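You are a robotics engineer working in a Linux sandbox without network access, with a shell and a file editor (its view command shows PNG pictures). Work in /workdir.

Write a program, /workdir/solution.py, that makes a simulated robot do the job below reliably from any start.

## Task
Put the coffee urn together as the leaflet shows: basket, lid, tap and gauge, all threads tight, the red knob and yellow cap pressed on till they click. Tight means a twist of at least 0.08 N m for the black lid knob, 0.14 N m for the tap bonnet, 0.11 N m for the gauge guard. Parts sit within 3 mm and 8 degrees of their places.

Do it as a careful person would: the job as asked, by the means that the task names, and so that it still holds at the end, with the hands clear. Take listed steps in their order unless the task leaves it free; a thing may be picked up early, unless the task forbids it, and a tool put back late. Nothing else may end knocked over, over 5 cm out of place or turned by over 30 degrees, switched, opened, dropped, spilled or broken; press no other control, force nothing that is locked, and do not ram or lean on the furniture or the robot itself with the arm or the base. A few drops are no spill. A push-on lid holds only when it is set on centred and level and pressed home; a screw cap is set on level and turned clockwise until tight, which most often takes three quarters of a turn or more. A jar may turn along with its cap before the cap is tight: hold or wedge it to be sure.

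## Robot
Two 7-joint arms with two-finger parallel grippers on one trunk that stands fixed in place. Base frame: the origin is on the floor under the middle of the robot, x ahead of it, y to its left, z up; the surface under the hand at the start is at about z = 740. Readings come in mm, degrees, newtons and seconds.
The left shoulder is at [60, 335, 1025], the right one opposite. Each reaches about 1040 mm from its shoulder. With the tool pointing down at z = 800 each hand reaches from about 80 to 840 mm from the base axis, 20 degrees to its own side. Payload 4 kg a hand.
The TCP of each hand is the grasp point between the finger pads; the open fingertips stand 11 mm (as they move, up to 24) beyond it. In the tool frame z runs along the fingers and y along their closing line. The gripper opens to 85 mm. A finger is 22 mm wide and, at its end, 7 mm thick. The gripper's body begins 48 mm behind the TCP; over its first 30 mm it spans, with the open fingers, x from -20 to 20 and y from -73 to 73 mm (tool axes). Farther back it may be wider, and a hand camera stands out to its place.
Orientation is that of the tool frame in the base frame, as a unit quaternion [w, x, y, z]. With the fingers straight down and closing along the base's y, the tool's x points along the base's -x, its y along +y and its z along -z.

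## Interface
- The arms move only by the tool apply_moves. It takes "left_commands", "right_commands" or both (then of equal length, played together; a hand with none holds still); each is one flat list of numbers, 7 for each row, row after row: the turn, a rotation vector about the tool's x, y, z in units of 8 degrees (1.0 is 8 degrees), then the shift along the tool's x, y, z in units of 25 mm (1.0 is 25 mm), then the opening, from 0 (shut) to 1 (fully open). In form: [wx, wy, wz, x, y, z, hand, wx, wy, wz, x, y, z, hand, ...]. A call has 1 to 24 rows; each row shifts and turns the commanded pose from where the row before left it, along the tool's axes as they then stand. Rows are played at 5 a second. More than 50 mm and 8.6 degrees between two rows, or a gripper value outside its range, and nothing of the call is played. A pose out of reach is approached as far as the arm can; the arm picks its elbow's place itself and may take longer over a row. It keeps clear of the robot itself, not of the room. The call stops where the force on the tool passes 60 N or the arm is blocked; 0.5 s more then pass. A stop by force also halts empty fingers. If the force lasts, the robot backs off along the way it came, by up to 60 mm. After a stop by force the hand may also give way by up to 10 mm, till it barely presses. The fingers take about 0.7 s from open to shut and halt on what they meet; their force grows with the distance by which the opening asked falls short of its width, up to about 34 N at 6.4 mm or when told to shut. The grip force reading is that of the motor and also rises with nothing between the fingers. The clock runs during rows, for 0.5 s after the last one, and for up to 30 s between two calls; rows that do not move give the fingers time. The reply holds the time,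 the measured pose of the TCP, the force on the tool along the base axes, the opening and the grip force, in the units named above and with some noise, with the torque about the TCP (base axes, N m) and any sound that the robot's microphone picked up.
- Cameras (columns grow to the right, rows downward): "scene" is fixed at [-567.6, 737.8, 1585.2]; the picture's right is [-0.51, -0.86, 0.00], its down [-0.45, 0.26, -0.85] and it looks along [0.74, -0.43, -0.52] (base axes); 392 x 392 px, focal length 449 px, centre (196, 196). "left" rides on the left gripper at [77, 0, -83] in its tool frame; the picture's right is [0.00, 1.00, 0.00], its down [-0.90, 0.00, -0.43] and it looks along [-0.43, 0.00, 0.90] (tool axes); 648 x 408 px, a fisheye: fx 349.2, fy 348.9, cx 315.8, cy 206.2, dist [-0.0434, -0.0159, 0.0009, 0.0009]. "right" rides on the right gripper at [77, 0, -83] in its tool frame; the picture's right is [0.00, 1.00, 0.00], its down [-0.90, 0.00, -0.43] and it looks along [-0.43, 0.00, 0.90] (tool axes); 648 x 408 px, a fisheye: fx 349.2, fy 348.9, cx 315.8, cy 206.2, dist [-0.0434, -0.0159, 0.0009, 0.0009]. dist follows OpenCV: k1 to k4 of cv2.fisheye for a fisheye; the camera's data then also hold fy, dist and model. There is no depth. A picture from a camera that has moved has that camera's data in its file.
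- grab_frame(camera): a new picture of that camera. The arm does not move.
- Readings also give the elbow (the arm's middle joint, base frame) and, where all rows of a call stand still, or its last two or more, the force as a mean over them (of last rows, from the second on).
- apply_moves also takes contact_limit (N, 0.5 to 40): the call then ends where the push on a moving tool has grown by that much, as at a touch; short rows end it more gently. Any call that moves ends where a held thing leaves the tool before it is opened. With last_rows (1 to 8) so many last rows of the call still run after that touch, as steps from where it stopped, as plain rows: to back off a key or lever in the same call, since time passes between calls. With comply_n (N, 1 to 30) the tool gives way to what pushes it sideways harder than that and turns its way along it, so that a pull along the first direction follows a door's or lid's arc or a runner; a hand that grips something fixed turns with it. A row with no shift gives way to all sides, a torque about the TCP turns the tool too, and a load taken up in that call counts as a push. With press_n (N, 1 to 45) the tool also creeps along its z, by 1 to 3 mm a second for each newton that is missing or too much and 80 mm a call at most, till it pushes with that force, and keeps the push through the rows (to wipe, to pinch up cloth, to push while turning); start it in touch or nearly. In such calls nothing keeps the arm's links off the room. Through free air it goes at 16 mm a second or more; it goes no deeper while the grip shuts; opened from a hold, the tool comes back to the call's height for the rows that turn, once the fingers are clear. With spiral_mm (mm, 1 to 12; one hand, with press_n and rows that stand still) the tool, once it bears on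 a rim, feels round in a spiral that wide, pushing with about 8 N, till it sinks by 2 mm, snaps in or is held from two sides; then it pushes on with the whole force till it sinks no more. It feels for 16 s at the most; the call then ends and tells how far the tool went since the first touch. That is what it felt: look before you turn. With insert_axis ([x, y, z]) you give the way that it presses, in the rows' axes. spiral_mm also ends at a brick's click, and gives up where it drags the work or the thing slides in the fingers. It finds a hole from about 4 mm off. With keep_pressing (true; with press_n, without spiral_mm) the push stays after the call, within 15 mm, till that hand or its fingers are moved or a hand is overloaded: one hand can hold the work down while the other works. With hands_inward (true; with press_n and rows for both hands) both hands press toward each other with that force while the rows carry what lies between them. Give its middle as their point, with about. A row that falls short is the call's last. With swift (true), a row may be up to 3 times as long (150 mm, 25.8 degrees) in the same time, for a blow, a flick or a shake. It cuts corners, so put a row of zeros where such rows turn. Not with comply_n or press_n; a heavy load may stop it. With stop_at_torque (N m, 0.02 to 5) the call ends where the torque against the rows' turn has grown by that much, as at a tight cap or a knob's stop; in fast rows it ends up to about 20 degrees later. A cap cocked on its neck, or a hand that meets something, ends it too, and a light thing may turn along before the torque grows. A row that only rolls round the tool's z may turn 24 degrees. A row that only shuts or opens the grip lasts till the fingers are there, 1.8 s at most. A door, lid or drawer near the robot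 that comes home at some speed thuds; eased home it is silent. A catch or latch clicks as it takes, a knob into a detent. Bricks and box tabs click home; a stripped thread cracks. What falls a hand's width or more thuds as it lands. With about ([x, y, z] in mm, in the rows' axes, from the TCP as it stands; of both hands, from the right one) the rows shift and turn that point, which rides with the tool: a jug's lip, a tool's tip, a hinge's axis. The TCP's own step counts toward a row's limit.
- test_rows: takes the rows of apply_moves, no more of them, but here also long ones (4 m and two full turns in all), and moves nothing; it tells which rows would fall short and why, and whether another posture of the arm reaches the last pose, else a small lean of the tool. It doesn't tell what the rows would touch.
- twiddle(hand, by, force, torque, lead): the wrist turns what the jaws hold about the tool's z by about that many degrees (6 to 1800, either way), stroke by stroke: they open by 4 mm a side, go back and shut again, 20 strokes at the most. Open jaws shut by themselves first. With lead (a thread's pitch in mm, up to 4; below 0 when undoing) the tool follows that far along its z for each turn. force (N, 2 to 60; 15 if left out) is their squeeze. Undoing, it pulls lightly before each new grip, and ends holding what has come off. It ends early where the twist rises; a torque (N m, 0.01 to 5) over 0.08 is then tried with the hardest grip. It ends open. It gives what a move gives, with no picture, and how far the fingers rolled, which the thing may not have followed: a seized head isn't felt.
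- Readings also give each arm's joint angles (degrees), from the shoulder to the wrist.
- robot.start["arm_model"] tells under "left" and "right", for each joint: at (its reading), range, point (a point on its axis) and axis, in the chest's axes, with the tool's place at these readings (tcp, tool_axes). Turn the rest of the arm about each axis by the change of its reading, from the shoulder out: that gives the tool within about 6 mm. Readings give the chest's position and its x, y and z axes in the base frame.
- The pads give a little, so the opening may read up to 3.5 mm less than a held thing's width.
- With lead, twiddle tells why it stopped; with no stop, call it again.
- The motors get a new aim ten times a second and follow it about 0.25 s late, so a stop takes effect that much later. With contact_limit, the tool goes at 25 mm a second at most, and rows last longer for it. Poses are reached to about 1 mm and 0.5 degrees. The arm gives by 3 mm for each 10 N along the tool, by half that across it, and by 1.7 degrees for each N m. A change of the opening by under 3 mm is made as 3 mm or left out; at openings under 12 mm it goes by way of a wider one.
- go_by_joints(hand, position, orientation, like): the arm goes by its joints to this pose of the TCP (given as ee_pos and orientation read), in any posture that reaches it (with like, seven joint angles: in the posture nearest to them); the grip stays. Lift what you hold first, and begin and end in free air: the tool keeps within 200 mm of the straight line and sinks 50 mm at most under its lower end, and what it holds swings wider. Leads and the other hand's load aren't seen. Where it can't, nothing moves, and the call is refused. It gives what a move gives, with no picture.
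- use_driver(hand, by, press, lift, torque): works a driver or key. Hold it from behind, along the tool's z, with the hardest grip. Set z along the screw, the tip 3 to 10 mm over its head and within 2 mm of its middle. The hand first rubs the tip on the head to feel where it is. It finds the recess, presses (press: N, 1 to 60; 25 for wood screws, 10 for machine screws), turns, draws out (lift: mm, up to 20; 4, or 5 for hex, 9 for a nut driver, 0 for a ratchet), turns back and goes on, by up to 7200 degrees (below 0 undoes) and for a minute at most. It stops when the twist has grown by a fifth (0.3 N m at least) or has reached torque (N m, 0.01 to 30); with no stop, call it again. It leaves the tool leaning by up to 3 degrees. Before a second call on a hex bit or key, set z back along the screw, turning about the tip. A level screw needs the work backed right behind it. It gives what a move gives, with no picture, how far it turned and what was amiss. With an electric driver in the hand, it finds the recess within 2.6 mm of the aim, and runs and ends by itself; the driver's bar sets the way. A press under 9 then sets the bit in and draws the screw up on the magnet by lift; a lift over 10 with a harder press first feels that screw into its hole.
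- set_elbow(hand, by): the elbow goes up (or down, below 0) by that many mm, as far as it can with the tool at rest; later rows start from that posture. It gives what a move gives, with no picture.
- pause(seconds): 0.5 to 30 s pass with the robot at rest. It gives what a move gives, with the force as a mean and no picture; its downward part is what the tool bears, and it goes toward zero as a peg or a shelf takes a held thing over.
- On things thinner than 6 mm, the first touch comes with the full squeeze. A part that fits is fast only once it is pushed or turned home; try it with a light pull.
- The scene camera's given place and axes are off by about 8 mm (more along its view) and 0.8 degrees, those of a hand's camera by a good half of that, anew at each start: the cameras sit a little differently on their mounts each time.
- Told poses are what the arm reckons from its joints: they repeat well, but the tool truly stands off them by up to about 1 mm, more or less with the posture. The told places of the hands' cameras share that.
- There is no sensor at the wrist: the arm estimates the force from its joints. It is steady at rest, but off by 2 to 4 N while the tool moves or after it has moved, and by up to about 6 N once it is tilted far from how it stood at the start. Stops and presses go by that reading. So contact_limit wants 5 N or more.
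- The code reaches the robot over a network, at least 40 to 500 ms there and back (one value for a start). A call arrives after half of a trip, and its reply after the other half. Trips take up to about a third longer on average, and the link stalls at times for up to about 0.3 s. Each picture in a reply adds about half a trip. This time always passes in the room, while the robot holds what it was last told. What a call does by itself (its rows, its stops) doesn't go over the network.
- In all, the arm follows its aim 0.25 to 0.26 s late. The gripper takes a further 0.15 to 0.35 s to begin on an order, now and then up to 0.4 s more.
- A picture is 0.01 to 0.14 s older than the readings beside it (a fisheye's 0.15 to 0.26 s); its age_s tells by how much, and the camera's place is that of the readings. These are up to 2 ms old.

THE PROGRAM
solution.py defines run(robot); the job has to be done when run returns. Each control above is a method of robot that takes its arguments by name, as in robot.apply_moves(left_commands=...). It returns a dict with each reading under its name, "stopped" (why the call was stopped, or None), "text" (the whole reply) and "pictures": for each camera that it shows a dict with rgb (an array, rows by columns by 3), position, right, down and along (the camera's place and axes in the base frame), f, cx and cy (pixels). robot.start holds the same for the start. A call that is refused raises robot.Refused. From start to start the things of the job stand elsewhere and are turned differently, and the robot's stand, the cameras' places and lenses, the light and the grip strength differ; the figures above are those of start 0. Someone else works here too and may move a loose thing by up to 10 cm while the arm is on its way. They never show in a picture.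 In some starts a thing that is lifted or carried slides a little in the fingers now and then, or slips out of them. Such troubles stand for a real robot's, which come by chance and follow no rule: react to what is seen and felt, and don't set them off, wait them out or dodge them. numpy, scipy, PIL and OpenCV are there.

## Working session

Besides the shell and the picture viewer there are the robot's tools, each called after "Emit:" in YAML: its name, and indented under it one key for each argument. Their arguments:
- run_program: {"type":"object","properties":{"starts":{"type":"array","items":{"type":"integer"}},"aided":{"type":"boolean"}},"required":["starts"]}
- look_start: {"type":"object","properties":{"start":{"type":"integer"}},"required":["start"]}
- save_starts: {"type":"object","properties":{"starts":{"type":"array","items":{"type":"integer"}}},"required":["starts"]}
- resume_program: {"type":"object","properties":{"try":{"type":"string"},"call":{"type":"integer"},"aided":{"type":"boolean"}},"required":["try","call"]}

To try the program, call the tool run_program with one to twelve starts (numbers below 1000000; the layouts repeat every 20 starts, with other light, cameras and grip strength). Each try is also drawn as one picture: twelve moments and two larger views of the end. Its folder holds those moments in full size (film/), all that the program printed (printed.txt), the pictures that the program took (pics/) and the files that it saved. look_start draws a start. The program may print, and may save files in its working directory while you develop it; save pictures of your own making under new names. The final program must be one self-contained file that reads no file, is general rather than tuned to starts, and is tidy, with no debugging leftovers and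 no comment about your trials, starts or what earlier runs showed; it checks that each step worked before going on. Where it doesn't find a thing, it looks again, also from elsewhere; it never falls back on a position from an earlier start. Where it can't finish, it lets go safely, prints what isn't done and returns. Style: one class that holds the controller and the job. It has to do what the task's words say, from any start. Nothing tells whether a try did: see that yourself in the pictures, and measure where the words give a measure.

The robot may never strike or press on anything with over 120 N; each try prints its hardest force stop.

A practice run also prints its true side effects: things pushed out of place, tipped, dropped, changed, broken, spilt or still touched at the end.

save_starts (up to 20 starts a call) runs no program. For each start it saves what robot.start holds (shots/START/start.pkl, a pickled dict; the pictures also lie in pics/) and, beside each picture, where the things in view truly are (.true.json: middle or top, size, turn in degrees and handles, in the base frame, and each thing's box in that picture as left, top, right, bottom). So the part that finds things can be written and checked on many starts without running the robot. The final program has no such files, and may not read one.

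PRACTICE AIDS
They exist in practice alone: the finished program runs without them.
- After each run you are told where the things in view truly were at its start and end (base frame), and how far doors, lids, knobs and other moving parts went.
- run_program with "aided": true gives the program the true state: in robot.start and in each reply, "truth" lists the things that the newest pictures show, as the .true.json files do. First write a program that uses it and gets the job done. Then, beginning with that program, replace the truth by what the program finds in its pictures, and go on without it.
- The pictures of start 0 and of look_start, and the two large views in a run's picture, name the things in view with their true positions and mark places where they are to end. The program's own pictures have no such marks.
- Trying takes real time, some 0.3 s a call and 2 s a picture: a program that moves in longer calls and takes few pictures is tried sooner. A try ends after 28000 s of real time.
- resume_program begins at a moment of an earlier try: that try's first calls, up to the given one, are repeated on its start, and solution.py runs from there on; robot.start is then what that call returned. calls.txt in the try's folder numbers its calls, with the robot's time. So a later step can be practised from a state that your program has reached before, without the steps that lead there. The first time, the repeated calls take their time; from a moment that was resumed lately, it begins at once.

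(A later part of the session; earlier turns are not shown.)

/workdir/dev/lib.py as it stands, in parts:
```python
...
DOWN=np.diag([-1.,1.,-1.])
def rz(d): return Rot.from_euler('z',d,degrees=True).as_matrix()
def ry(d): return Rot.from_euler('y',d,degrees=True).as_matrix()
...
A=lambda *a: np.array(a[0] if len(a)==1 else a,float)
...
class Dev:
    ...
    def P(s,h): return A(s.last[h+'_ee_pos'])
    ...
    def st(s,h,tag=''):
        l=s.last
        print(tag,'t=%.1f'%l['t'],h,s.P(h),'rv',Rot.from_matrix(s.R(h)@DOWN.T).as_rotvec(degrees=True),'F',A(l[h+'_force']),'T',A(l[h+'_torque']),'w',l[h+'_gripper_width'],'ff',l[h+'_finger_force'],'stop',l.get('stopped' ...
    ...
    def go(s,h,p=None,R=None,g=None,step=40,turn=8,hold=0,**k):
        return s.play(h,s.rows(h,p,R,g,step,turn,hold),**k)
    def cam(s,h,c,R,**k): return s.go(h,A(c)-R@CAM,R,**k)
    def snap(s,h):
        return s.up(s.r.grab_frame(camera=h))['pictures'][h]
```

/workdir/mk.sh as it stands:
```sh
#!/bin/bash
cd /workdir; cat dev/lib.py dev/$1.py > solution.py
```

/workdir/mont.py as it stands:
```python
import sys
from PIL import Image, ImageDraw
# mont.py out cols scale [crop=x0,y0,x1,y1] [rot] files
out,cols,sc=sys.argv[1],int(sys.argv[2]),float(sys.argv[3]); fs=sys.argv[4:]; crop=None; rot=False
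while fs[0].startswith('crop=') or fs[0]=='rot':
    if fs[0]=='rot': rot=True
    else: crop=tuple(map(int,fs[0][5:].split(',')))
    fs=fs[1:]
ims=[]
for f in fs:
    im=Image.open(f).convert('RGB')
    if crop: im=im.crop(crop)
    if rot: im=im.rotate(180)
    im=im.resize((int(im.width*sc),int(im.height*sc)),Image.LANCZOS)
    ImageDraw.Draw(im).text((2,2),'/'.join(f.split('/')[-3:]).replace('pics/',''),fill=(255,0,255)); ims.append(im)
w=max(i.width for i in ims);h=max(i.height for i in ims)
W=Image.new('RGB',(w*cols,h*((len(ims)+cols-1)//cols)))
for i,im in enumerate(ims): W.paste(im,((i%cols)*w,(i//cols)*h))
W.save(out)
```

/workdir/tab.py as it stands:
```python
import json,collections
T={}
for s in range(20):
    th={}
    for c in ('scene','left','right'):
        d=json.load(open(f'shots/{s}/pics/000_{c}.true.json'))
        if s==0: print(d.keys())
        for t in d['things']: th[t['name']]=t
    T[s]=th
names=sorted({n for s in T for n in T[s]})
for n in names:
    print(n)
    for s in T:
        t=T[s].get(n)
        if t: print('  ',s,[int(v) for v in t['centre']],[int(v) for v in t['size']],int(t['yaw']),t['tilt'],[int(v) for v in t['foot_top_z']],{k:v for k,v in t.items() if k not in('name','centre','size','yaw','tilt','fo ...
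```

View /workdir/tmp/a.png

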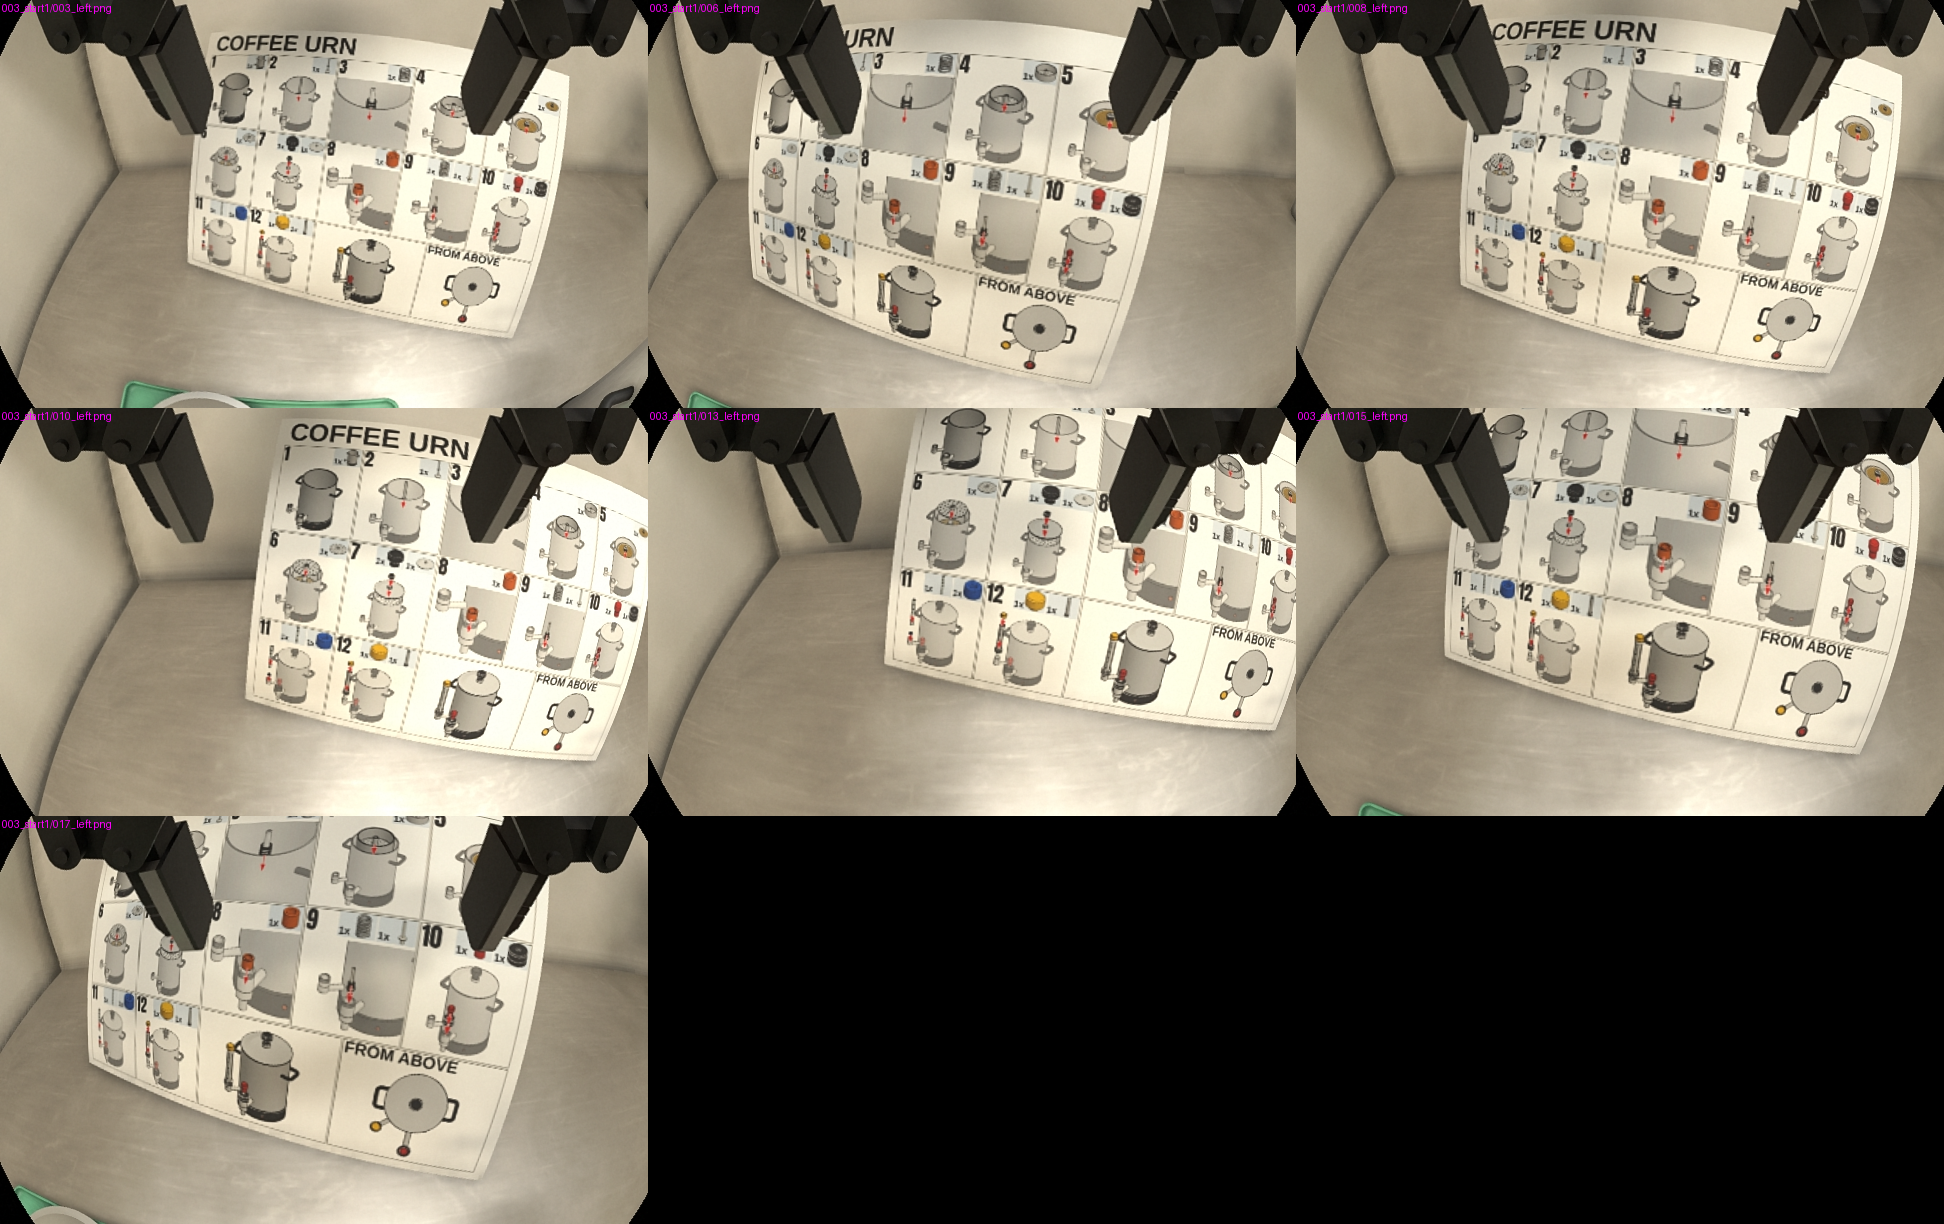

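```bash
cd /workdir; cat >> dev/lib.py <<'E'
    def look(s,h,pt,dist,pitch,yaw,name=None,off=0):
        """camera at dist from pt; tool pitched by pitch (camera pitch = pitch+25.5), heading yaw; off: put point off deg above the centre (away from the fingers)"""
        R=rz(yaw)@ry(-pitch)@DOWN
        a=np.radians(25.5-off)
        c=A(pt)-dist*(R@A(-np.sin(a),0,np.cos(a)))
        s.cam(h,c,R,hold=3); s.st(h,name or '')
        return s.save(h,name)
    def save(s,h,name):
        p=s.snap(h)
        if name:
            cv2.imwrite(name+'.png',p['rgb'][:,:,::-1])
            json.dump({**{k:(v.tolist() if hasattr(v,'tolist') else v) for k,v in p.items() if k!='rgb'},'P':s.P(h).tolist(),'q':list(s.last[h+'_orientation']),'w':s.last[h+'_gripper_width']} if h!='scene' else {},open(name+'.json','w'))
        return p
E
cat > dev/e2.py <<'E'
def run(robot):
    d=Dev(robot)
    T={k:A(v['centre']) for k,v in d.truth.items()}
    h='left'
    d.go(h,[520,200,1100])
    for i,c in enumerate(([760,330,1000],[770,240,1000],[770,150,1000],[740,330,930],[750,240,930],[750,150,930])):
        d.cam(h,c,rz(0)@ry(-30)@DOWN,hold=2); d.st(h); d.save(h,'leaf%d'%i)
    d.go(h,[650,200,1100],DOWN)
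    d.look(h,[655,190,860],190,35,0,'pump_top',off=8)
    d.look(h,[655,190,905],150,0,0,'pump_top2',off=10)
    d.go(h,[560,220,1000],DOWN)
    d.look(h,T['urn lid'],200,25,0,'lid',off=8)
    d.look(h,T['urn lid'],170,0,0,'lid2',off=15)
    d.look(h,T['mesh filter'],150,25,0,'filter',off=8)
    d.look(h,T['mesh filter'],150,0,0,'filter2',off=15)
    d.look(h,T['coffee basket'],170,0,0,'basket2',off=15)
    d.look(h,T['coffee basket'],180,25,0,'basket',off=8)
    d.go(h,[450,200,1100],DOWN)
    d.look(h,[560,-45,955],150,0,0,'urn',off=25)
    d.go(h,[450,250,1100],DOWN)
    h='right'
    d.go(h,[400,-300,1000])
    for n in ('seat cup','tap stem','gauge seal','narrow tap spring','red tap knob','tap bonnet','wide basket spring','water spreader','black lid knob'):
        p=T[n]
        d.look(h,p,165 if n not in('seat cup','tap stem','narrow tap spring') else 150,0,0,n.replace(' ','_')+'_a',off=10)
        d.go(h,d.P(h)+[0,0,60])
    d.go(h,[400,-300,1000])
    for n,y in (('seat cup',-241),('tap stem',-306),('gauge seal',-398),('narrow tap spring',-526)):
        d.look(h,T[n],175,45,0,n.replace(' ','_')+'_s',off=12)
        d.go(h,d.P(h)+[0,0,60])
    d.go(h,[450,-400,1000],DOWN)
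    d.look(h,[626,-410,820],210,40,0,'guard_s',off=8)
    d.go(h,[450,-400,1000],DOWN)
    d.look(h,[626,-410,870],160,0,0,'guard_a',off=15)
    d.go(h,[450,-300,1000],DOWN)
    d.go(h,[350,-100,1000],DOWN)
    d.look(h,[437,-30,830],170,0,0,'tap_a',off=20)
    d.go(h,[330,-50,1000],DOWN)
    d.look(h,[450,0,810],200,45,0,'tap_s',off=8)
    d.go(h,[330,-200,1000],DOWN)
E
./mk.sh e2
```

```text
(no output)
```

Emit:
run_program:
  starts: [1]
  aided: true

```text
start 1: the program ran to its end; ended at 121 s after 90 calls; force stops 0; side effects: none; picture: runs/004_start1/film.png
truly, at the start (base frame, mm): coffee urn body middle [567.0, -45.0, 847.0], turned -100.0 degrees; pump tube middle [655.0, 190.0, 827.0], turned -89.0 degrees; wide basket spring middle [525.0, -241.0, 756.0], turned -90.0 degrees; coffee basket middle [475.0, 211.0, 769.0], turned -89.0 degrees; mesh filter middle [467.0, 355.0, 756.0], turned -89.0 degrees; water spreader middle [615.0, -276.0, 753.0], turned -90.0 degrees; urn lid middle [650.0, 322.0, 766.0], turned -13.0 degrees; seat cup middle [415.0, -241.0, 754.0], turned -90.0 degrees; tap stem middle [415.0, -306.0, 776.0], turned -90.0 degrees; narrow tap spring middle [459.0, -526.0, 750.0], turned -123.0 degrees; gauge seal middle [439.0, -398.0, 749.0], turned -156.0 degrees; gauge tube middle [640.0, -381.0, 807.0], turned -90.0 degrees; black lid knob middle [556.0, -458.0, 759.0], turned 20.0 degrees; tap bonnet middle [490.0, -301.0, 756.0], turned -90.0 degrees; red tap knob middle [485.0, -366.0, 760.0], turned -90.0 degrees; gauge guard middle [613.0, -437.0, 810.0], turned -172.0 degrees
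truly, at the end (base frame, mm): coffee urn body middle [567.0, -45.0, 847.0], turned -100.0 degrees; pump tube middle [655.0, 190.0, 827.0], turned -89.0 degrees; wide basket spring middle [516.0, -290.0, 756.0], turned -94.0 degrees; coffee basket middle [475.0, 211.0, 769.0], turned -89.0 degrees; mesh filter middle [467.0, 355.0, 756.0], turned -89.0 degrees; water spreader middle [603.0, -330.0, 753.0], turned -94.0 degrees; urn lid middle [650.0, 322.0, 766.0], turned -13.0 degrees; seat cup middle [407.0, -281.0, 754.0], turned -94.0 degrees; tap stem middle [402.0, -346.0, 776.0], turned -94.0 degrees; narrow tap spring middle [456.0, -538.0, 750.0], turned -99.0 degrees; gauge seal middle [419.0, -440.0, 749.0], turned -160.0 degrees; gauge tube middle [621.0, -437.0, 807.0], turned -94.0 degrees; black lid knob middle [532.0, -507.0, 759.0], turned 15.0 degrees; tap bonnet middle [477.0, -347.0, 756.0], turned -94.0 degrees; red tap knob middle [467.0, -411.0, 760.0], turned -94.0 degrees; gauge guard middle [543.0, -560.0, 758.0], turned -22.0 degrees
0.06] w 85.0 ff 0.1 stop None 
urn t=47.2 left [ 622.5  -26.4 1024.9] rv [0.11 0.   0.34] F [-0.3  1.9 -0.6] T [-0.31 -0.09  0.06] w 85.0 ff 0.1 stop None 
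seat_cup_a t=54.3 right [ 451.4 -240.5  815.2] rv [ 0.   -0.11 -0.11] F [-0.1  1.1 -0.6] T [-0.14 -0.1  -0.07] w 85.0 ff 0.1 stop None 
tap_stem_a t=57.2 right [ 451.5 -306.   837.7] rv [-0.11  0.34 -0.11] F [-1.6 -0.1  1.4] T [ 0.03 -0.21 -0.03] w 85.0 ff 0.0 stop None 
gauge_seal_a t=60.3 right [ 472.8 -397.1  824.2] rv [0.11 0.11 0.46] F [-0.7  1.8  1.5] T [-0.38 -0.05 -0.08] w 85.0 ff 0.1 stop None 
narrow_tap_spring_a t=63.6 right [ 494.9 -526.3  811. ] rv [ 0.    0.11 -0.11] F [-1.1  1.4  0.5] T [-0.25 -0.27 -0.11] w 85.0 ff 0.1 stop None 
red_tap_knob_a t=67.3 right [ 517.2 -366.2  835.4] rv [ 0.    0.11 -0.11] F [0.4 1.8 1.3] T [-0.41 -0.08  0.05] w 85.0 ff 0.1 stop None 
tap_bonnet_a t=70.4 right [ 522.9 -300.3  831.5] rv [ 0.    0.11 -0.11] F [-0.3  1.3  0.3] T [-0.17 -0.22 -0.1 ] w 85.0 ff 0.1 stop None 
wide_basket_spring_a t=73.5 right [ 558.2 -240.5  830.9] rv [ 0.    0.11 -0.11] F [-2.3  1.9  1.3] T [-0.38 -0.28  0.16] w 85.0 ff 0.1 stop None 
water_spreader_a t=76.5 right [ 648.7 -275.8  828.1] rv [-0.46  0.    0.34] F [-0.2  0.   0.5] T [-0.11 -0.09 -0.08] w 85.0 ff 0.1 stop None 
black_lid_knob_a t=80.0 right [ 588.8 -458.6  834. ] rv [0.11 0.11 0.  ] F [-0.4  0.8  1.2] T [-0.04 -0.17  0.07] w 85.0 ff 0.1 stop None 
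seat_cup_s t=87.7 right [ 388.  -260.6  895.2] rv [ -0.23 -29.43  -0.12] F [0.8 1.4 1.4] T [-0.23  0.17 -0.06] w 85.0 ff 0.1 stop None 
tap_stem_s t=90.3 right [ 385.5 -271.7  932.6] rv [  0.   -33.35  -0.23] F [-1.7  0.5  2.4] T [ 0.01 -0.03  0.01] w 85.0 ff 0.0 stop None 
gauge_seal_s t=92.9 right [ 390.5 -302.4  954.9] rv [ -0.12 -35.89   0.  ] F [-1.8  1.1 -2.4] T [ 0.04 -0.39 -0.06] w 85.0 ff 0.2 stop None 
narrow_tap_spring_s t=96.3 right [ 401.  -369.2  963.2] rv [ -0.12 -38.64  -0.12] F [-1.   0.4  1.9] T [-0.04  0.03 -0.04] w 85.0 ff 0.0 stop None 
guard_s t=102.3 right [ 561.9 -410.5  920.2] rv [ -0.12 -40.13   0.  ] F [0.4 0.6 0.2] T [-0.19 -0.05  0.  ] w 85.0 ff 0.0 stop None 
guard_a t=107.3 right [ 673.8 -409.5  942.9] rv [-0.11  0.    0.11] F [-0.4  0.5  1. ] T [-0.04 -0.05  0.02] w 85.0 ff 0.1 stop None 
tap_a t=113.8 right [497.2 -31.  915.5] rv [0.11 0.23 0.11] F [-0.5  1.   0.4] T [-0.19 -0.15 -0.01] w 85.0 ff 0.0 stop None 
tap_s t=118.3 right [386.4  -0.4 897.4] rv [ -0.24 -44.56  -0.12] F [-1.3  0.5  0. ] T [-0.09 -0.08 -0.01] w 85.0 ff 0.1 stop None
```

```bash
cd /workdir; ls runs/004_start1 | tr '\n' ' '; cut -c1-150 runs/004_start1/printed.txt | head -14; cd runs/004_start1; python3 ../../mont.py ../../tmp/a.png 3 1 rot leaf*.png; python3 ../../mont.py ../../tmp/b.png 3 1 rot pump_top.png pump_top2.png lid.png lid2.png filter.png filter2.png basket.png basket2.png urn.png;  python3 ../../mont.py ../../tmp/c.png 3 1 rot seat_cup_a.png tap_stem_a.png gauge_seal_a.png narrow_tap_spring_a.png red_tap_knob_a.png tap_bonnet_a.png wide_basket_spring_a.png water_spreader_a.png black_lid_knob_a.png seat_cup_s.png guard_s.png guard_a.png
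```

```text
basket.json basket.png basket2.json basket2.png black_lid_knob_a.json black_lid_knob_a.png calls.txt film film.png filter.json filter.png filter2.json filter2.png gauge_seal_a.json gauge_seal_a.png gauge_seal_s.json gauge_seal_s.png guard_a.json guard_a.png guard_s.json guard_s.png leaf0.json leaf0.png leaf1.json leaf1.png leaf2.json leaf2.png leaf3.json leaf3.png leaf4.json leaf4.png leaf5.json leaf5.png lid.json lid.png lid2.json lid2.png narrow_tap_spring_a.json narrow_tap_spring_a.png narrow_tap_spring_s.json narrow_tap_spring_s.png pics printed.txt pump_top.json pump_top.png pump_top2.json pump_top2.png red_tap_knob_a.json red_tap_knob_a.png seat_cup_a.json seat_cup_a.png seat_cup_s.json seat_cup_s.png solution.py tap_a.json tap_a.png tap_bonnet_a.json tap_bonnet_a.png tap_s.json tap_s.png tap_stem_a.json tap_stem_a.png tap_stem_s.json tap_stem_s.png urn.json urn.png water_spreader_a.json water_spreader_a.png wide_basket_spring_a.json wide_basket_spring_a.png  t=5.2 left [868.1 329.4 966.1] rv [  0.12 -30.13  -0.12] F [-1.1  0.9  0.2] T [-0.1  -0.35 -0.11] w 85.0 ff 0.0 stop None 
 t=7.8 left [878.5 241.3 967.4] rv [  0.12 -30.13  -0.12] F [-1.4  1.9  0.1] T [-0.36 -0.59 -0.17] w 85.0 ff 0.0 stop None 
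 t=9.7 left [877.7 149.2 966.3] rv [ -0.23 -29.66   0.  ] F [-0.4  2.5 -0.6] T [-0.41 -0.27 -0.15] w 85.0 ff 0.0 stop None 
 t=11.9 left [848.4 330.6 896.9] rv [ -0.23 -30.13   0.23] F [-2.1  1.3  0.9] T [-0.25 -0.49 -0.17] w 85.0 ff 0.0 stop None 
 t=13.8 left [857.7 239.5 895.4] rv [  0.23 -29.8    0.12] F [-1.4  1.5 -0.2] T [-0.21 -0.52 -0.15] w 85.0 ff 0.0 stop None 
 t=15.6 left [858.2 149.7 897.5] rv [  0.12 -30.13  -0.35] F [-1.2  2.1  0.5] T [-0.23 -0.5  -0.19] w 85.0 ff 0.0 stop None 
pump_top t=21.0 left [614.1 189.2 952.5] rv [ -0.12 -34.8    0.  ] F [-3.9  1.1 -1.2] T [-0.13 -0.86 -0.13] w 85.0 ff 0.0 stop None 
pump_top2 t=23.7 left [692.1 190.6 966.1] rv [ 0.    0.   -0.11] F [-1.5  0.2 -0.1] T [-0.3  -0.48 -0.14] w 85.0 ff 0.1 stop None 
lid t=27.9 left [620.5 321.8 870. ] rv [ -0.23 -24.82   0.  ] F [-3.1  0.6 -0.5] T [-0.31 -0.68 -0.04] w 85.0 ff 0.1 stop None 
lid2 t=30.3 left [695.9 321.8 850.7] rv [-0.23 -0.11 -0.23] F [-0.5  2.4 -1.7] T [-0.46 -0.51  0.24] w 85.0 ff 0.1 stop None 
filter t=33.8 left [470.4 354.6 824.2] rv [  0.23 -24.71   0.  ] F [-2.1  1.  -1.1] T [-0.25 -0.59  0.09] w 85.0 ff 0.0 stop None 
filter2 t=36.7 left [516.8 354.8 820.5] rv [ 0.23 -0.11  0.46] F [-0.3  1.9 -1.6] T [-0.45 -0.22  0.06] w 85.0 ff 0.1 stop None 
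basket2 t=38.9 left [519.7 211.3 853.8] rv [0.11 0.   0.  ] F [-2.4  0.7 -0.7] T [-0.24 -0.58 -0.03] w 85.0 ff 0.0 stop None 
basket t=41.5 left [458.6 211.8 859.2] rv [ -0.23 -25.18  -0.23] F [-3.3  0.1 -0.4] T [ 0.01 -0.75 -0.06] w 85.0 ff 0.1 stop None 
```

View /workdir/tmp/c.png

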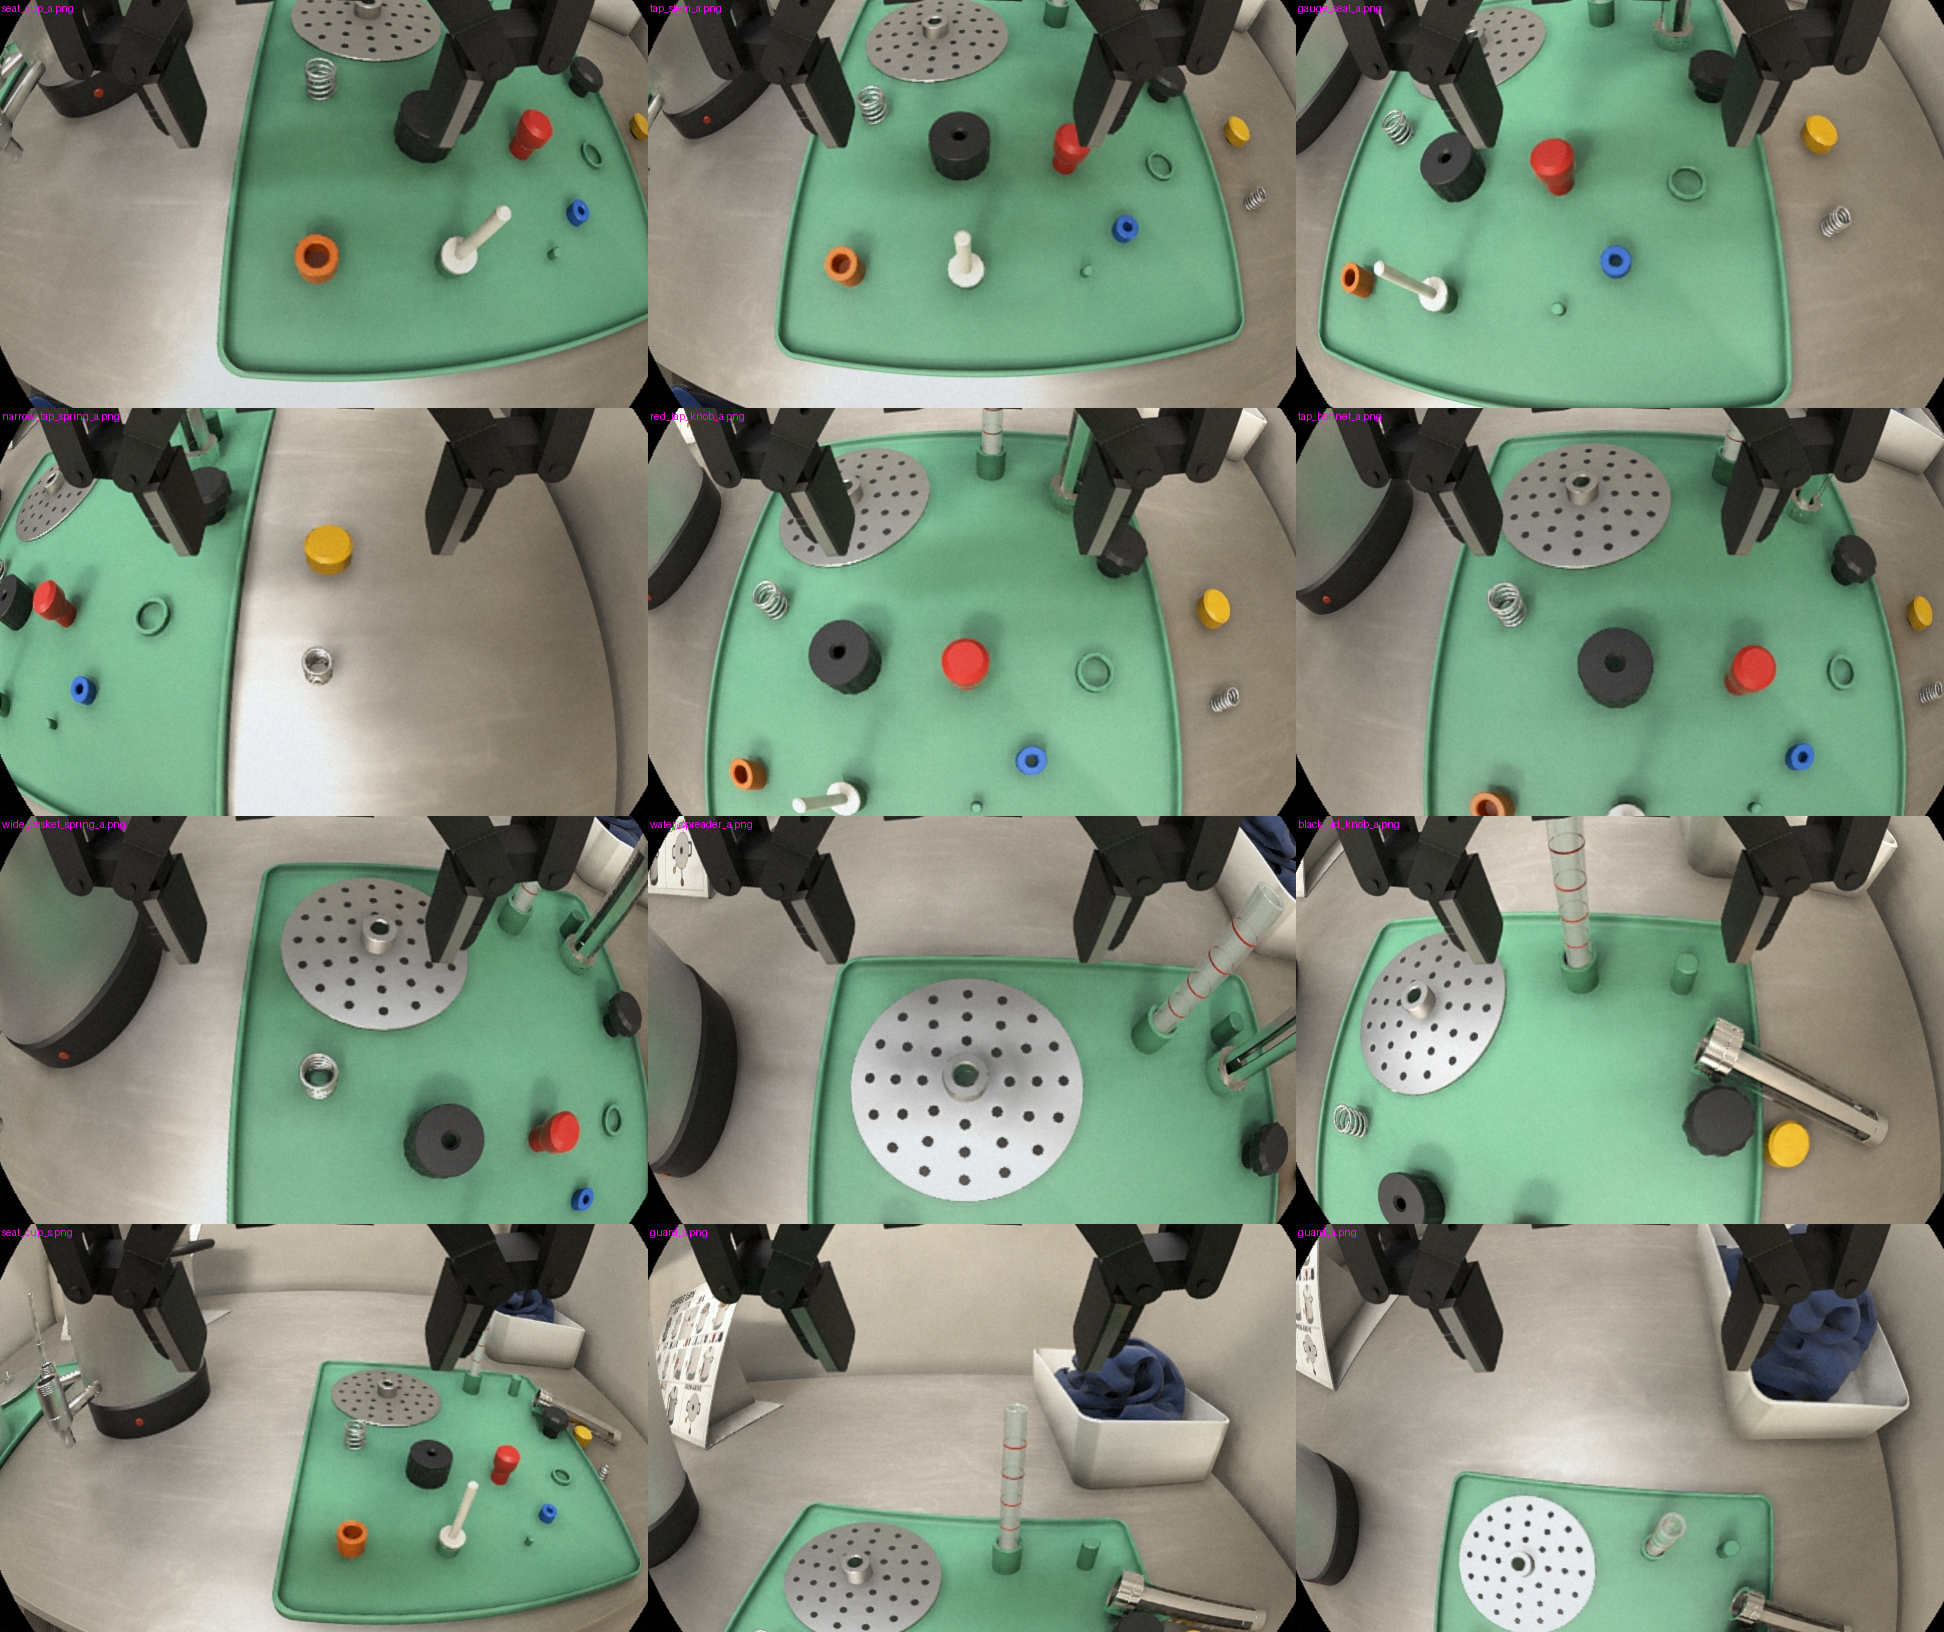

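View /workdir/tmp/b.png

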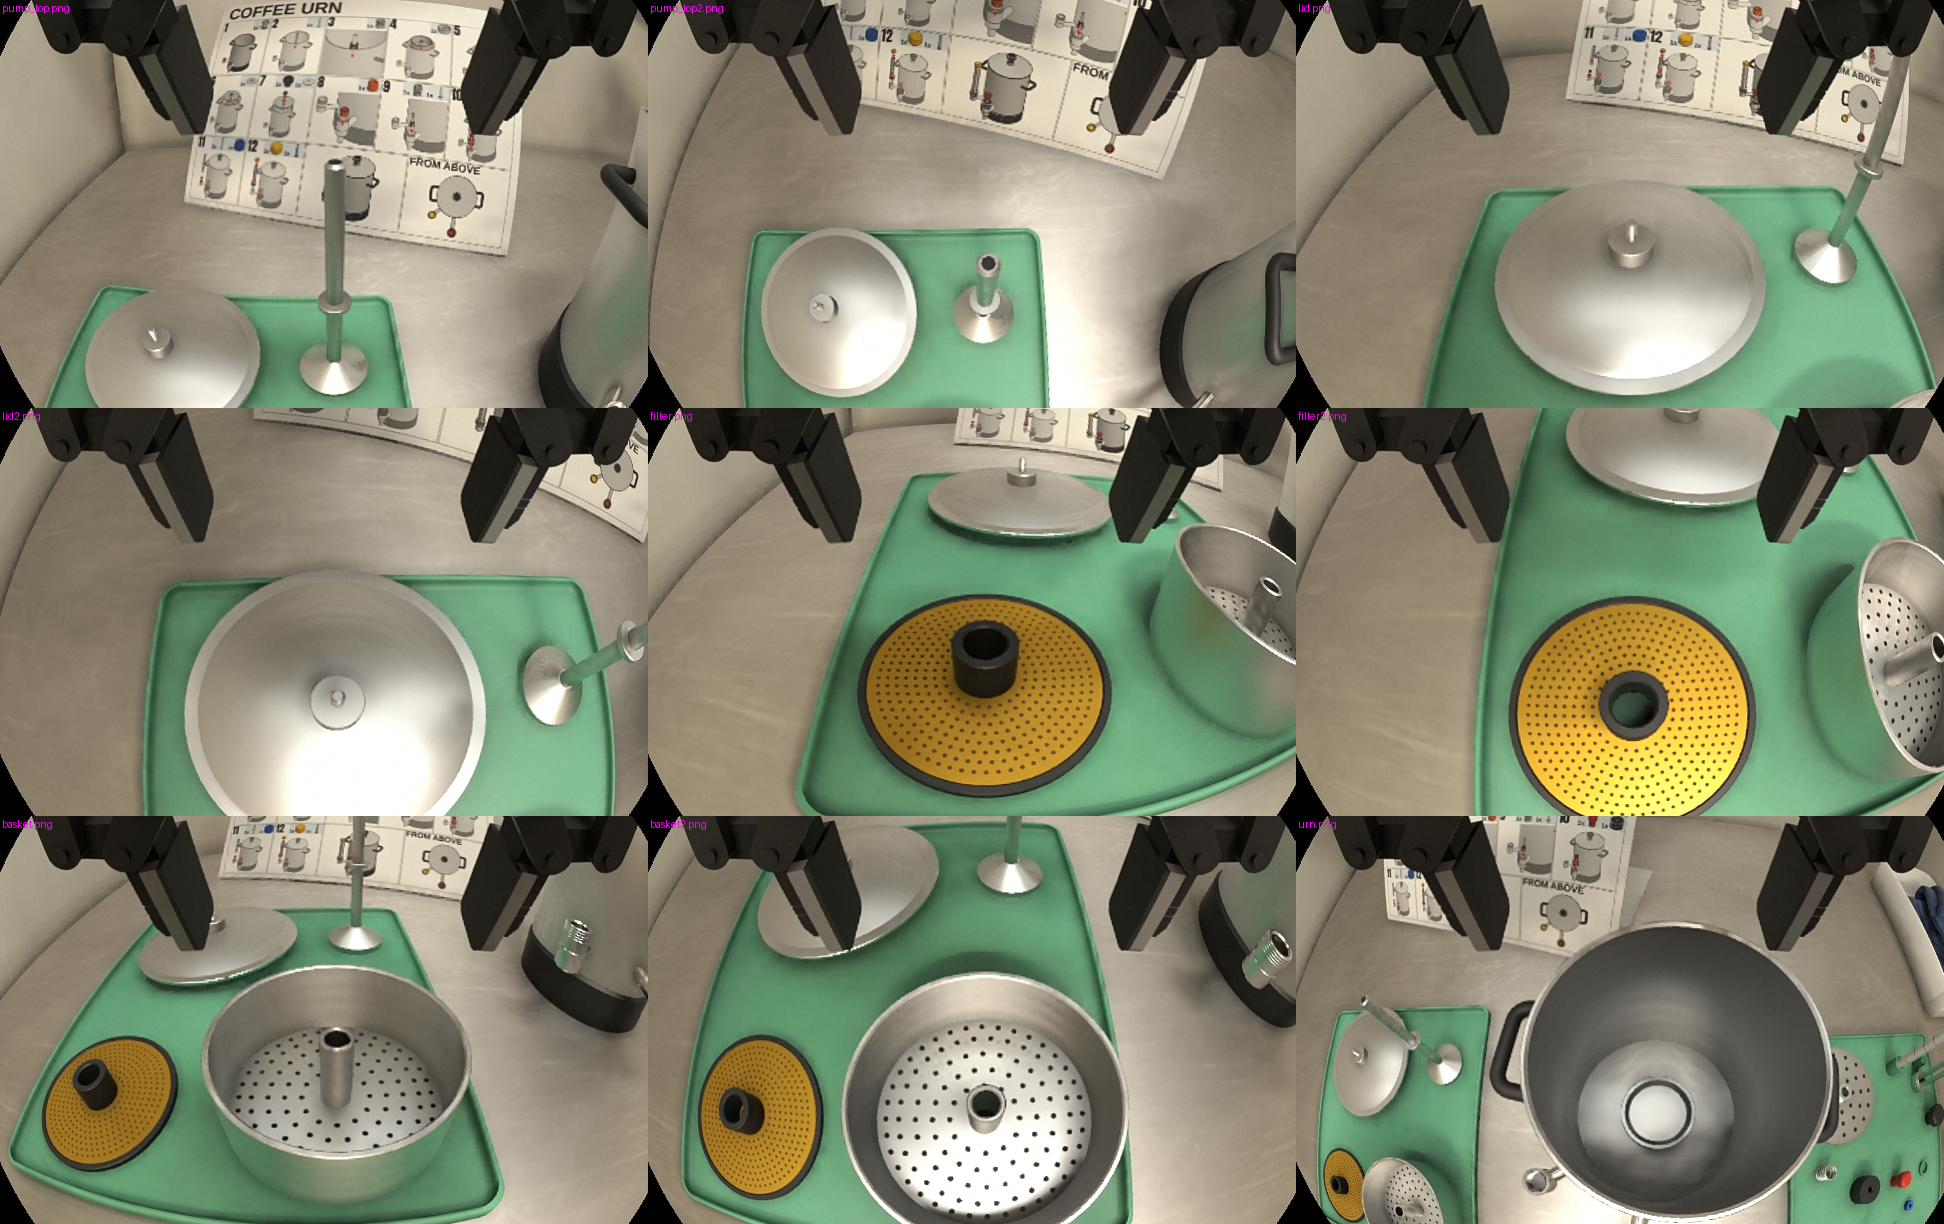

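View /workdir/tmp/a.png

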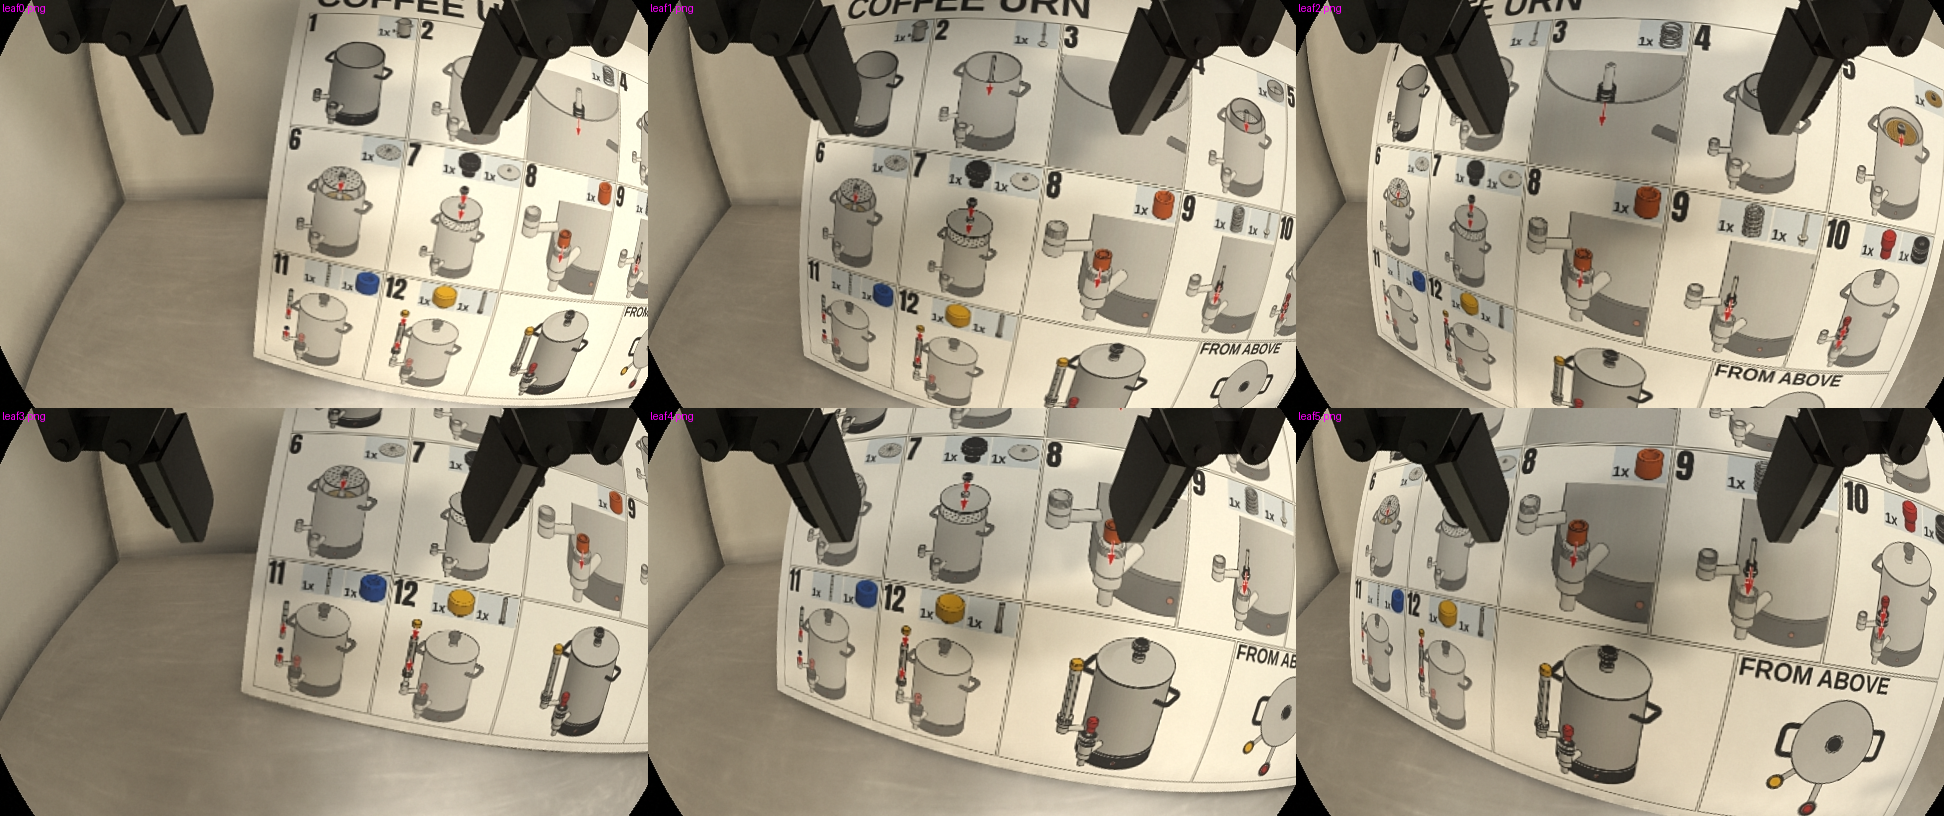

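```bash
cd /workdir
cat > dev/e3.py <<'E'
def run(robot):
    d=Dev(robot)
    for h,c in (('right',[600,-290]),('left',[467,330])):
        d.go(h,[*c,1000]); d.go(h,[*c,900 if h=='right' else 860])
        z=d.P(h)[2]
        for i,y in enumerate((0,90,180,270)):
            d.go(h,[*c,z],rz(y)@DOWN,hold=3); d.st(h); d.save(h,f'cal_{h}{i}')
        for y in (180,90,0): d.go(h,[*c,z],rz(y)@DOWN)
        for i,(o,pt,g) in enumerate((([-70,0,0],0,.5),([50,0,20],0,.25),([0,40 if h=='left' else -50,20],0,0),([0,0,100],0,1),([0,0,10],30,1))):
            d.go(h,A([*c,z])+o,ry(-pt)@DOWN,g=g,hold=5); d.st(h); d.save(h,f'cal_{h}{i+4}')
        d.go(h,[*c,1050],DOWN)
    h='right'
    tap=A(440,-25,820)
    d.go(h,[400,-100,1050],DOWN)
    for i,(y,z) in enumerate(((0,900),(-35,900),(35,900),(0,860))):
        d.go(h,[425,-25,z],rz(y-10)@DOWN,g=.3,hold=3); d.st(h); d.save(h,f'tap{i}')
    d.go(h,[400,-100,1000],DOWN,g=1)
    d.look(h,[450,-10,810],180,55,80,'tap4',off=8)
    d.go(h,d.P(h)+[0,0,100]); d.go(h,[400,-300,1050],DOWN)
    h='left'
    d.go(h,[430,150,1050])
    d.look(h,[480,40,810],180,50,-80,'tap5',off=8)
    d.go(h,d.P(h)+[0,0,100]); d.go(h,[470,60,1000],rz(-55)@DOWN)
    d.go(h,[480,60,900],rz(-55)@DOWN,g=.3,hold=3);d.st(h); d.save(h,'tap6')
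    d.go(h,[480,60,1030],g=1)
    d.go(h,[600,-50,1030],DOWN,hold=3);d.st(h); d.save(h,'urn1')
    d.go(h,[670,-50,1000],DOWN,hold=3);d.st(h); d.save(h,'urn2')
    d.go(h,[470,160,1050],DOWN)
    # both hands look at each other
    d.go('right',[450,-60,1100],rz(0)@DOWN,g=1)
    d.look('left',[450,-60,1150],260,64.5,-90,'grip0',off=5)
    d.go('right',None,g=.3,hold=5);d.st('right'); d.save('left','grip1')
    d.go('right',None,rz(90)@DOWN,g=.3,hold=3);d.st('right'); d.save('left','grip2')
    d.go('right',None,g=1,hold=5);d.st('right'); d.save('left','grip3')
    d.go('right',None,g=0,hold=5);d.st('right'); d.save('left','grip4')
    print('END')
E
./mk.sh e3
```

```text
(no output)
```

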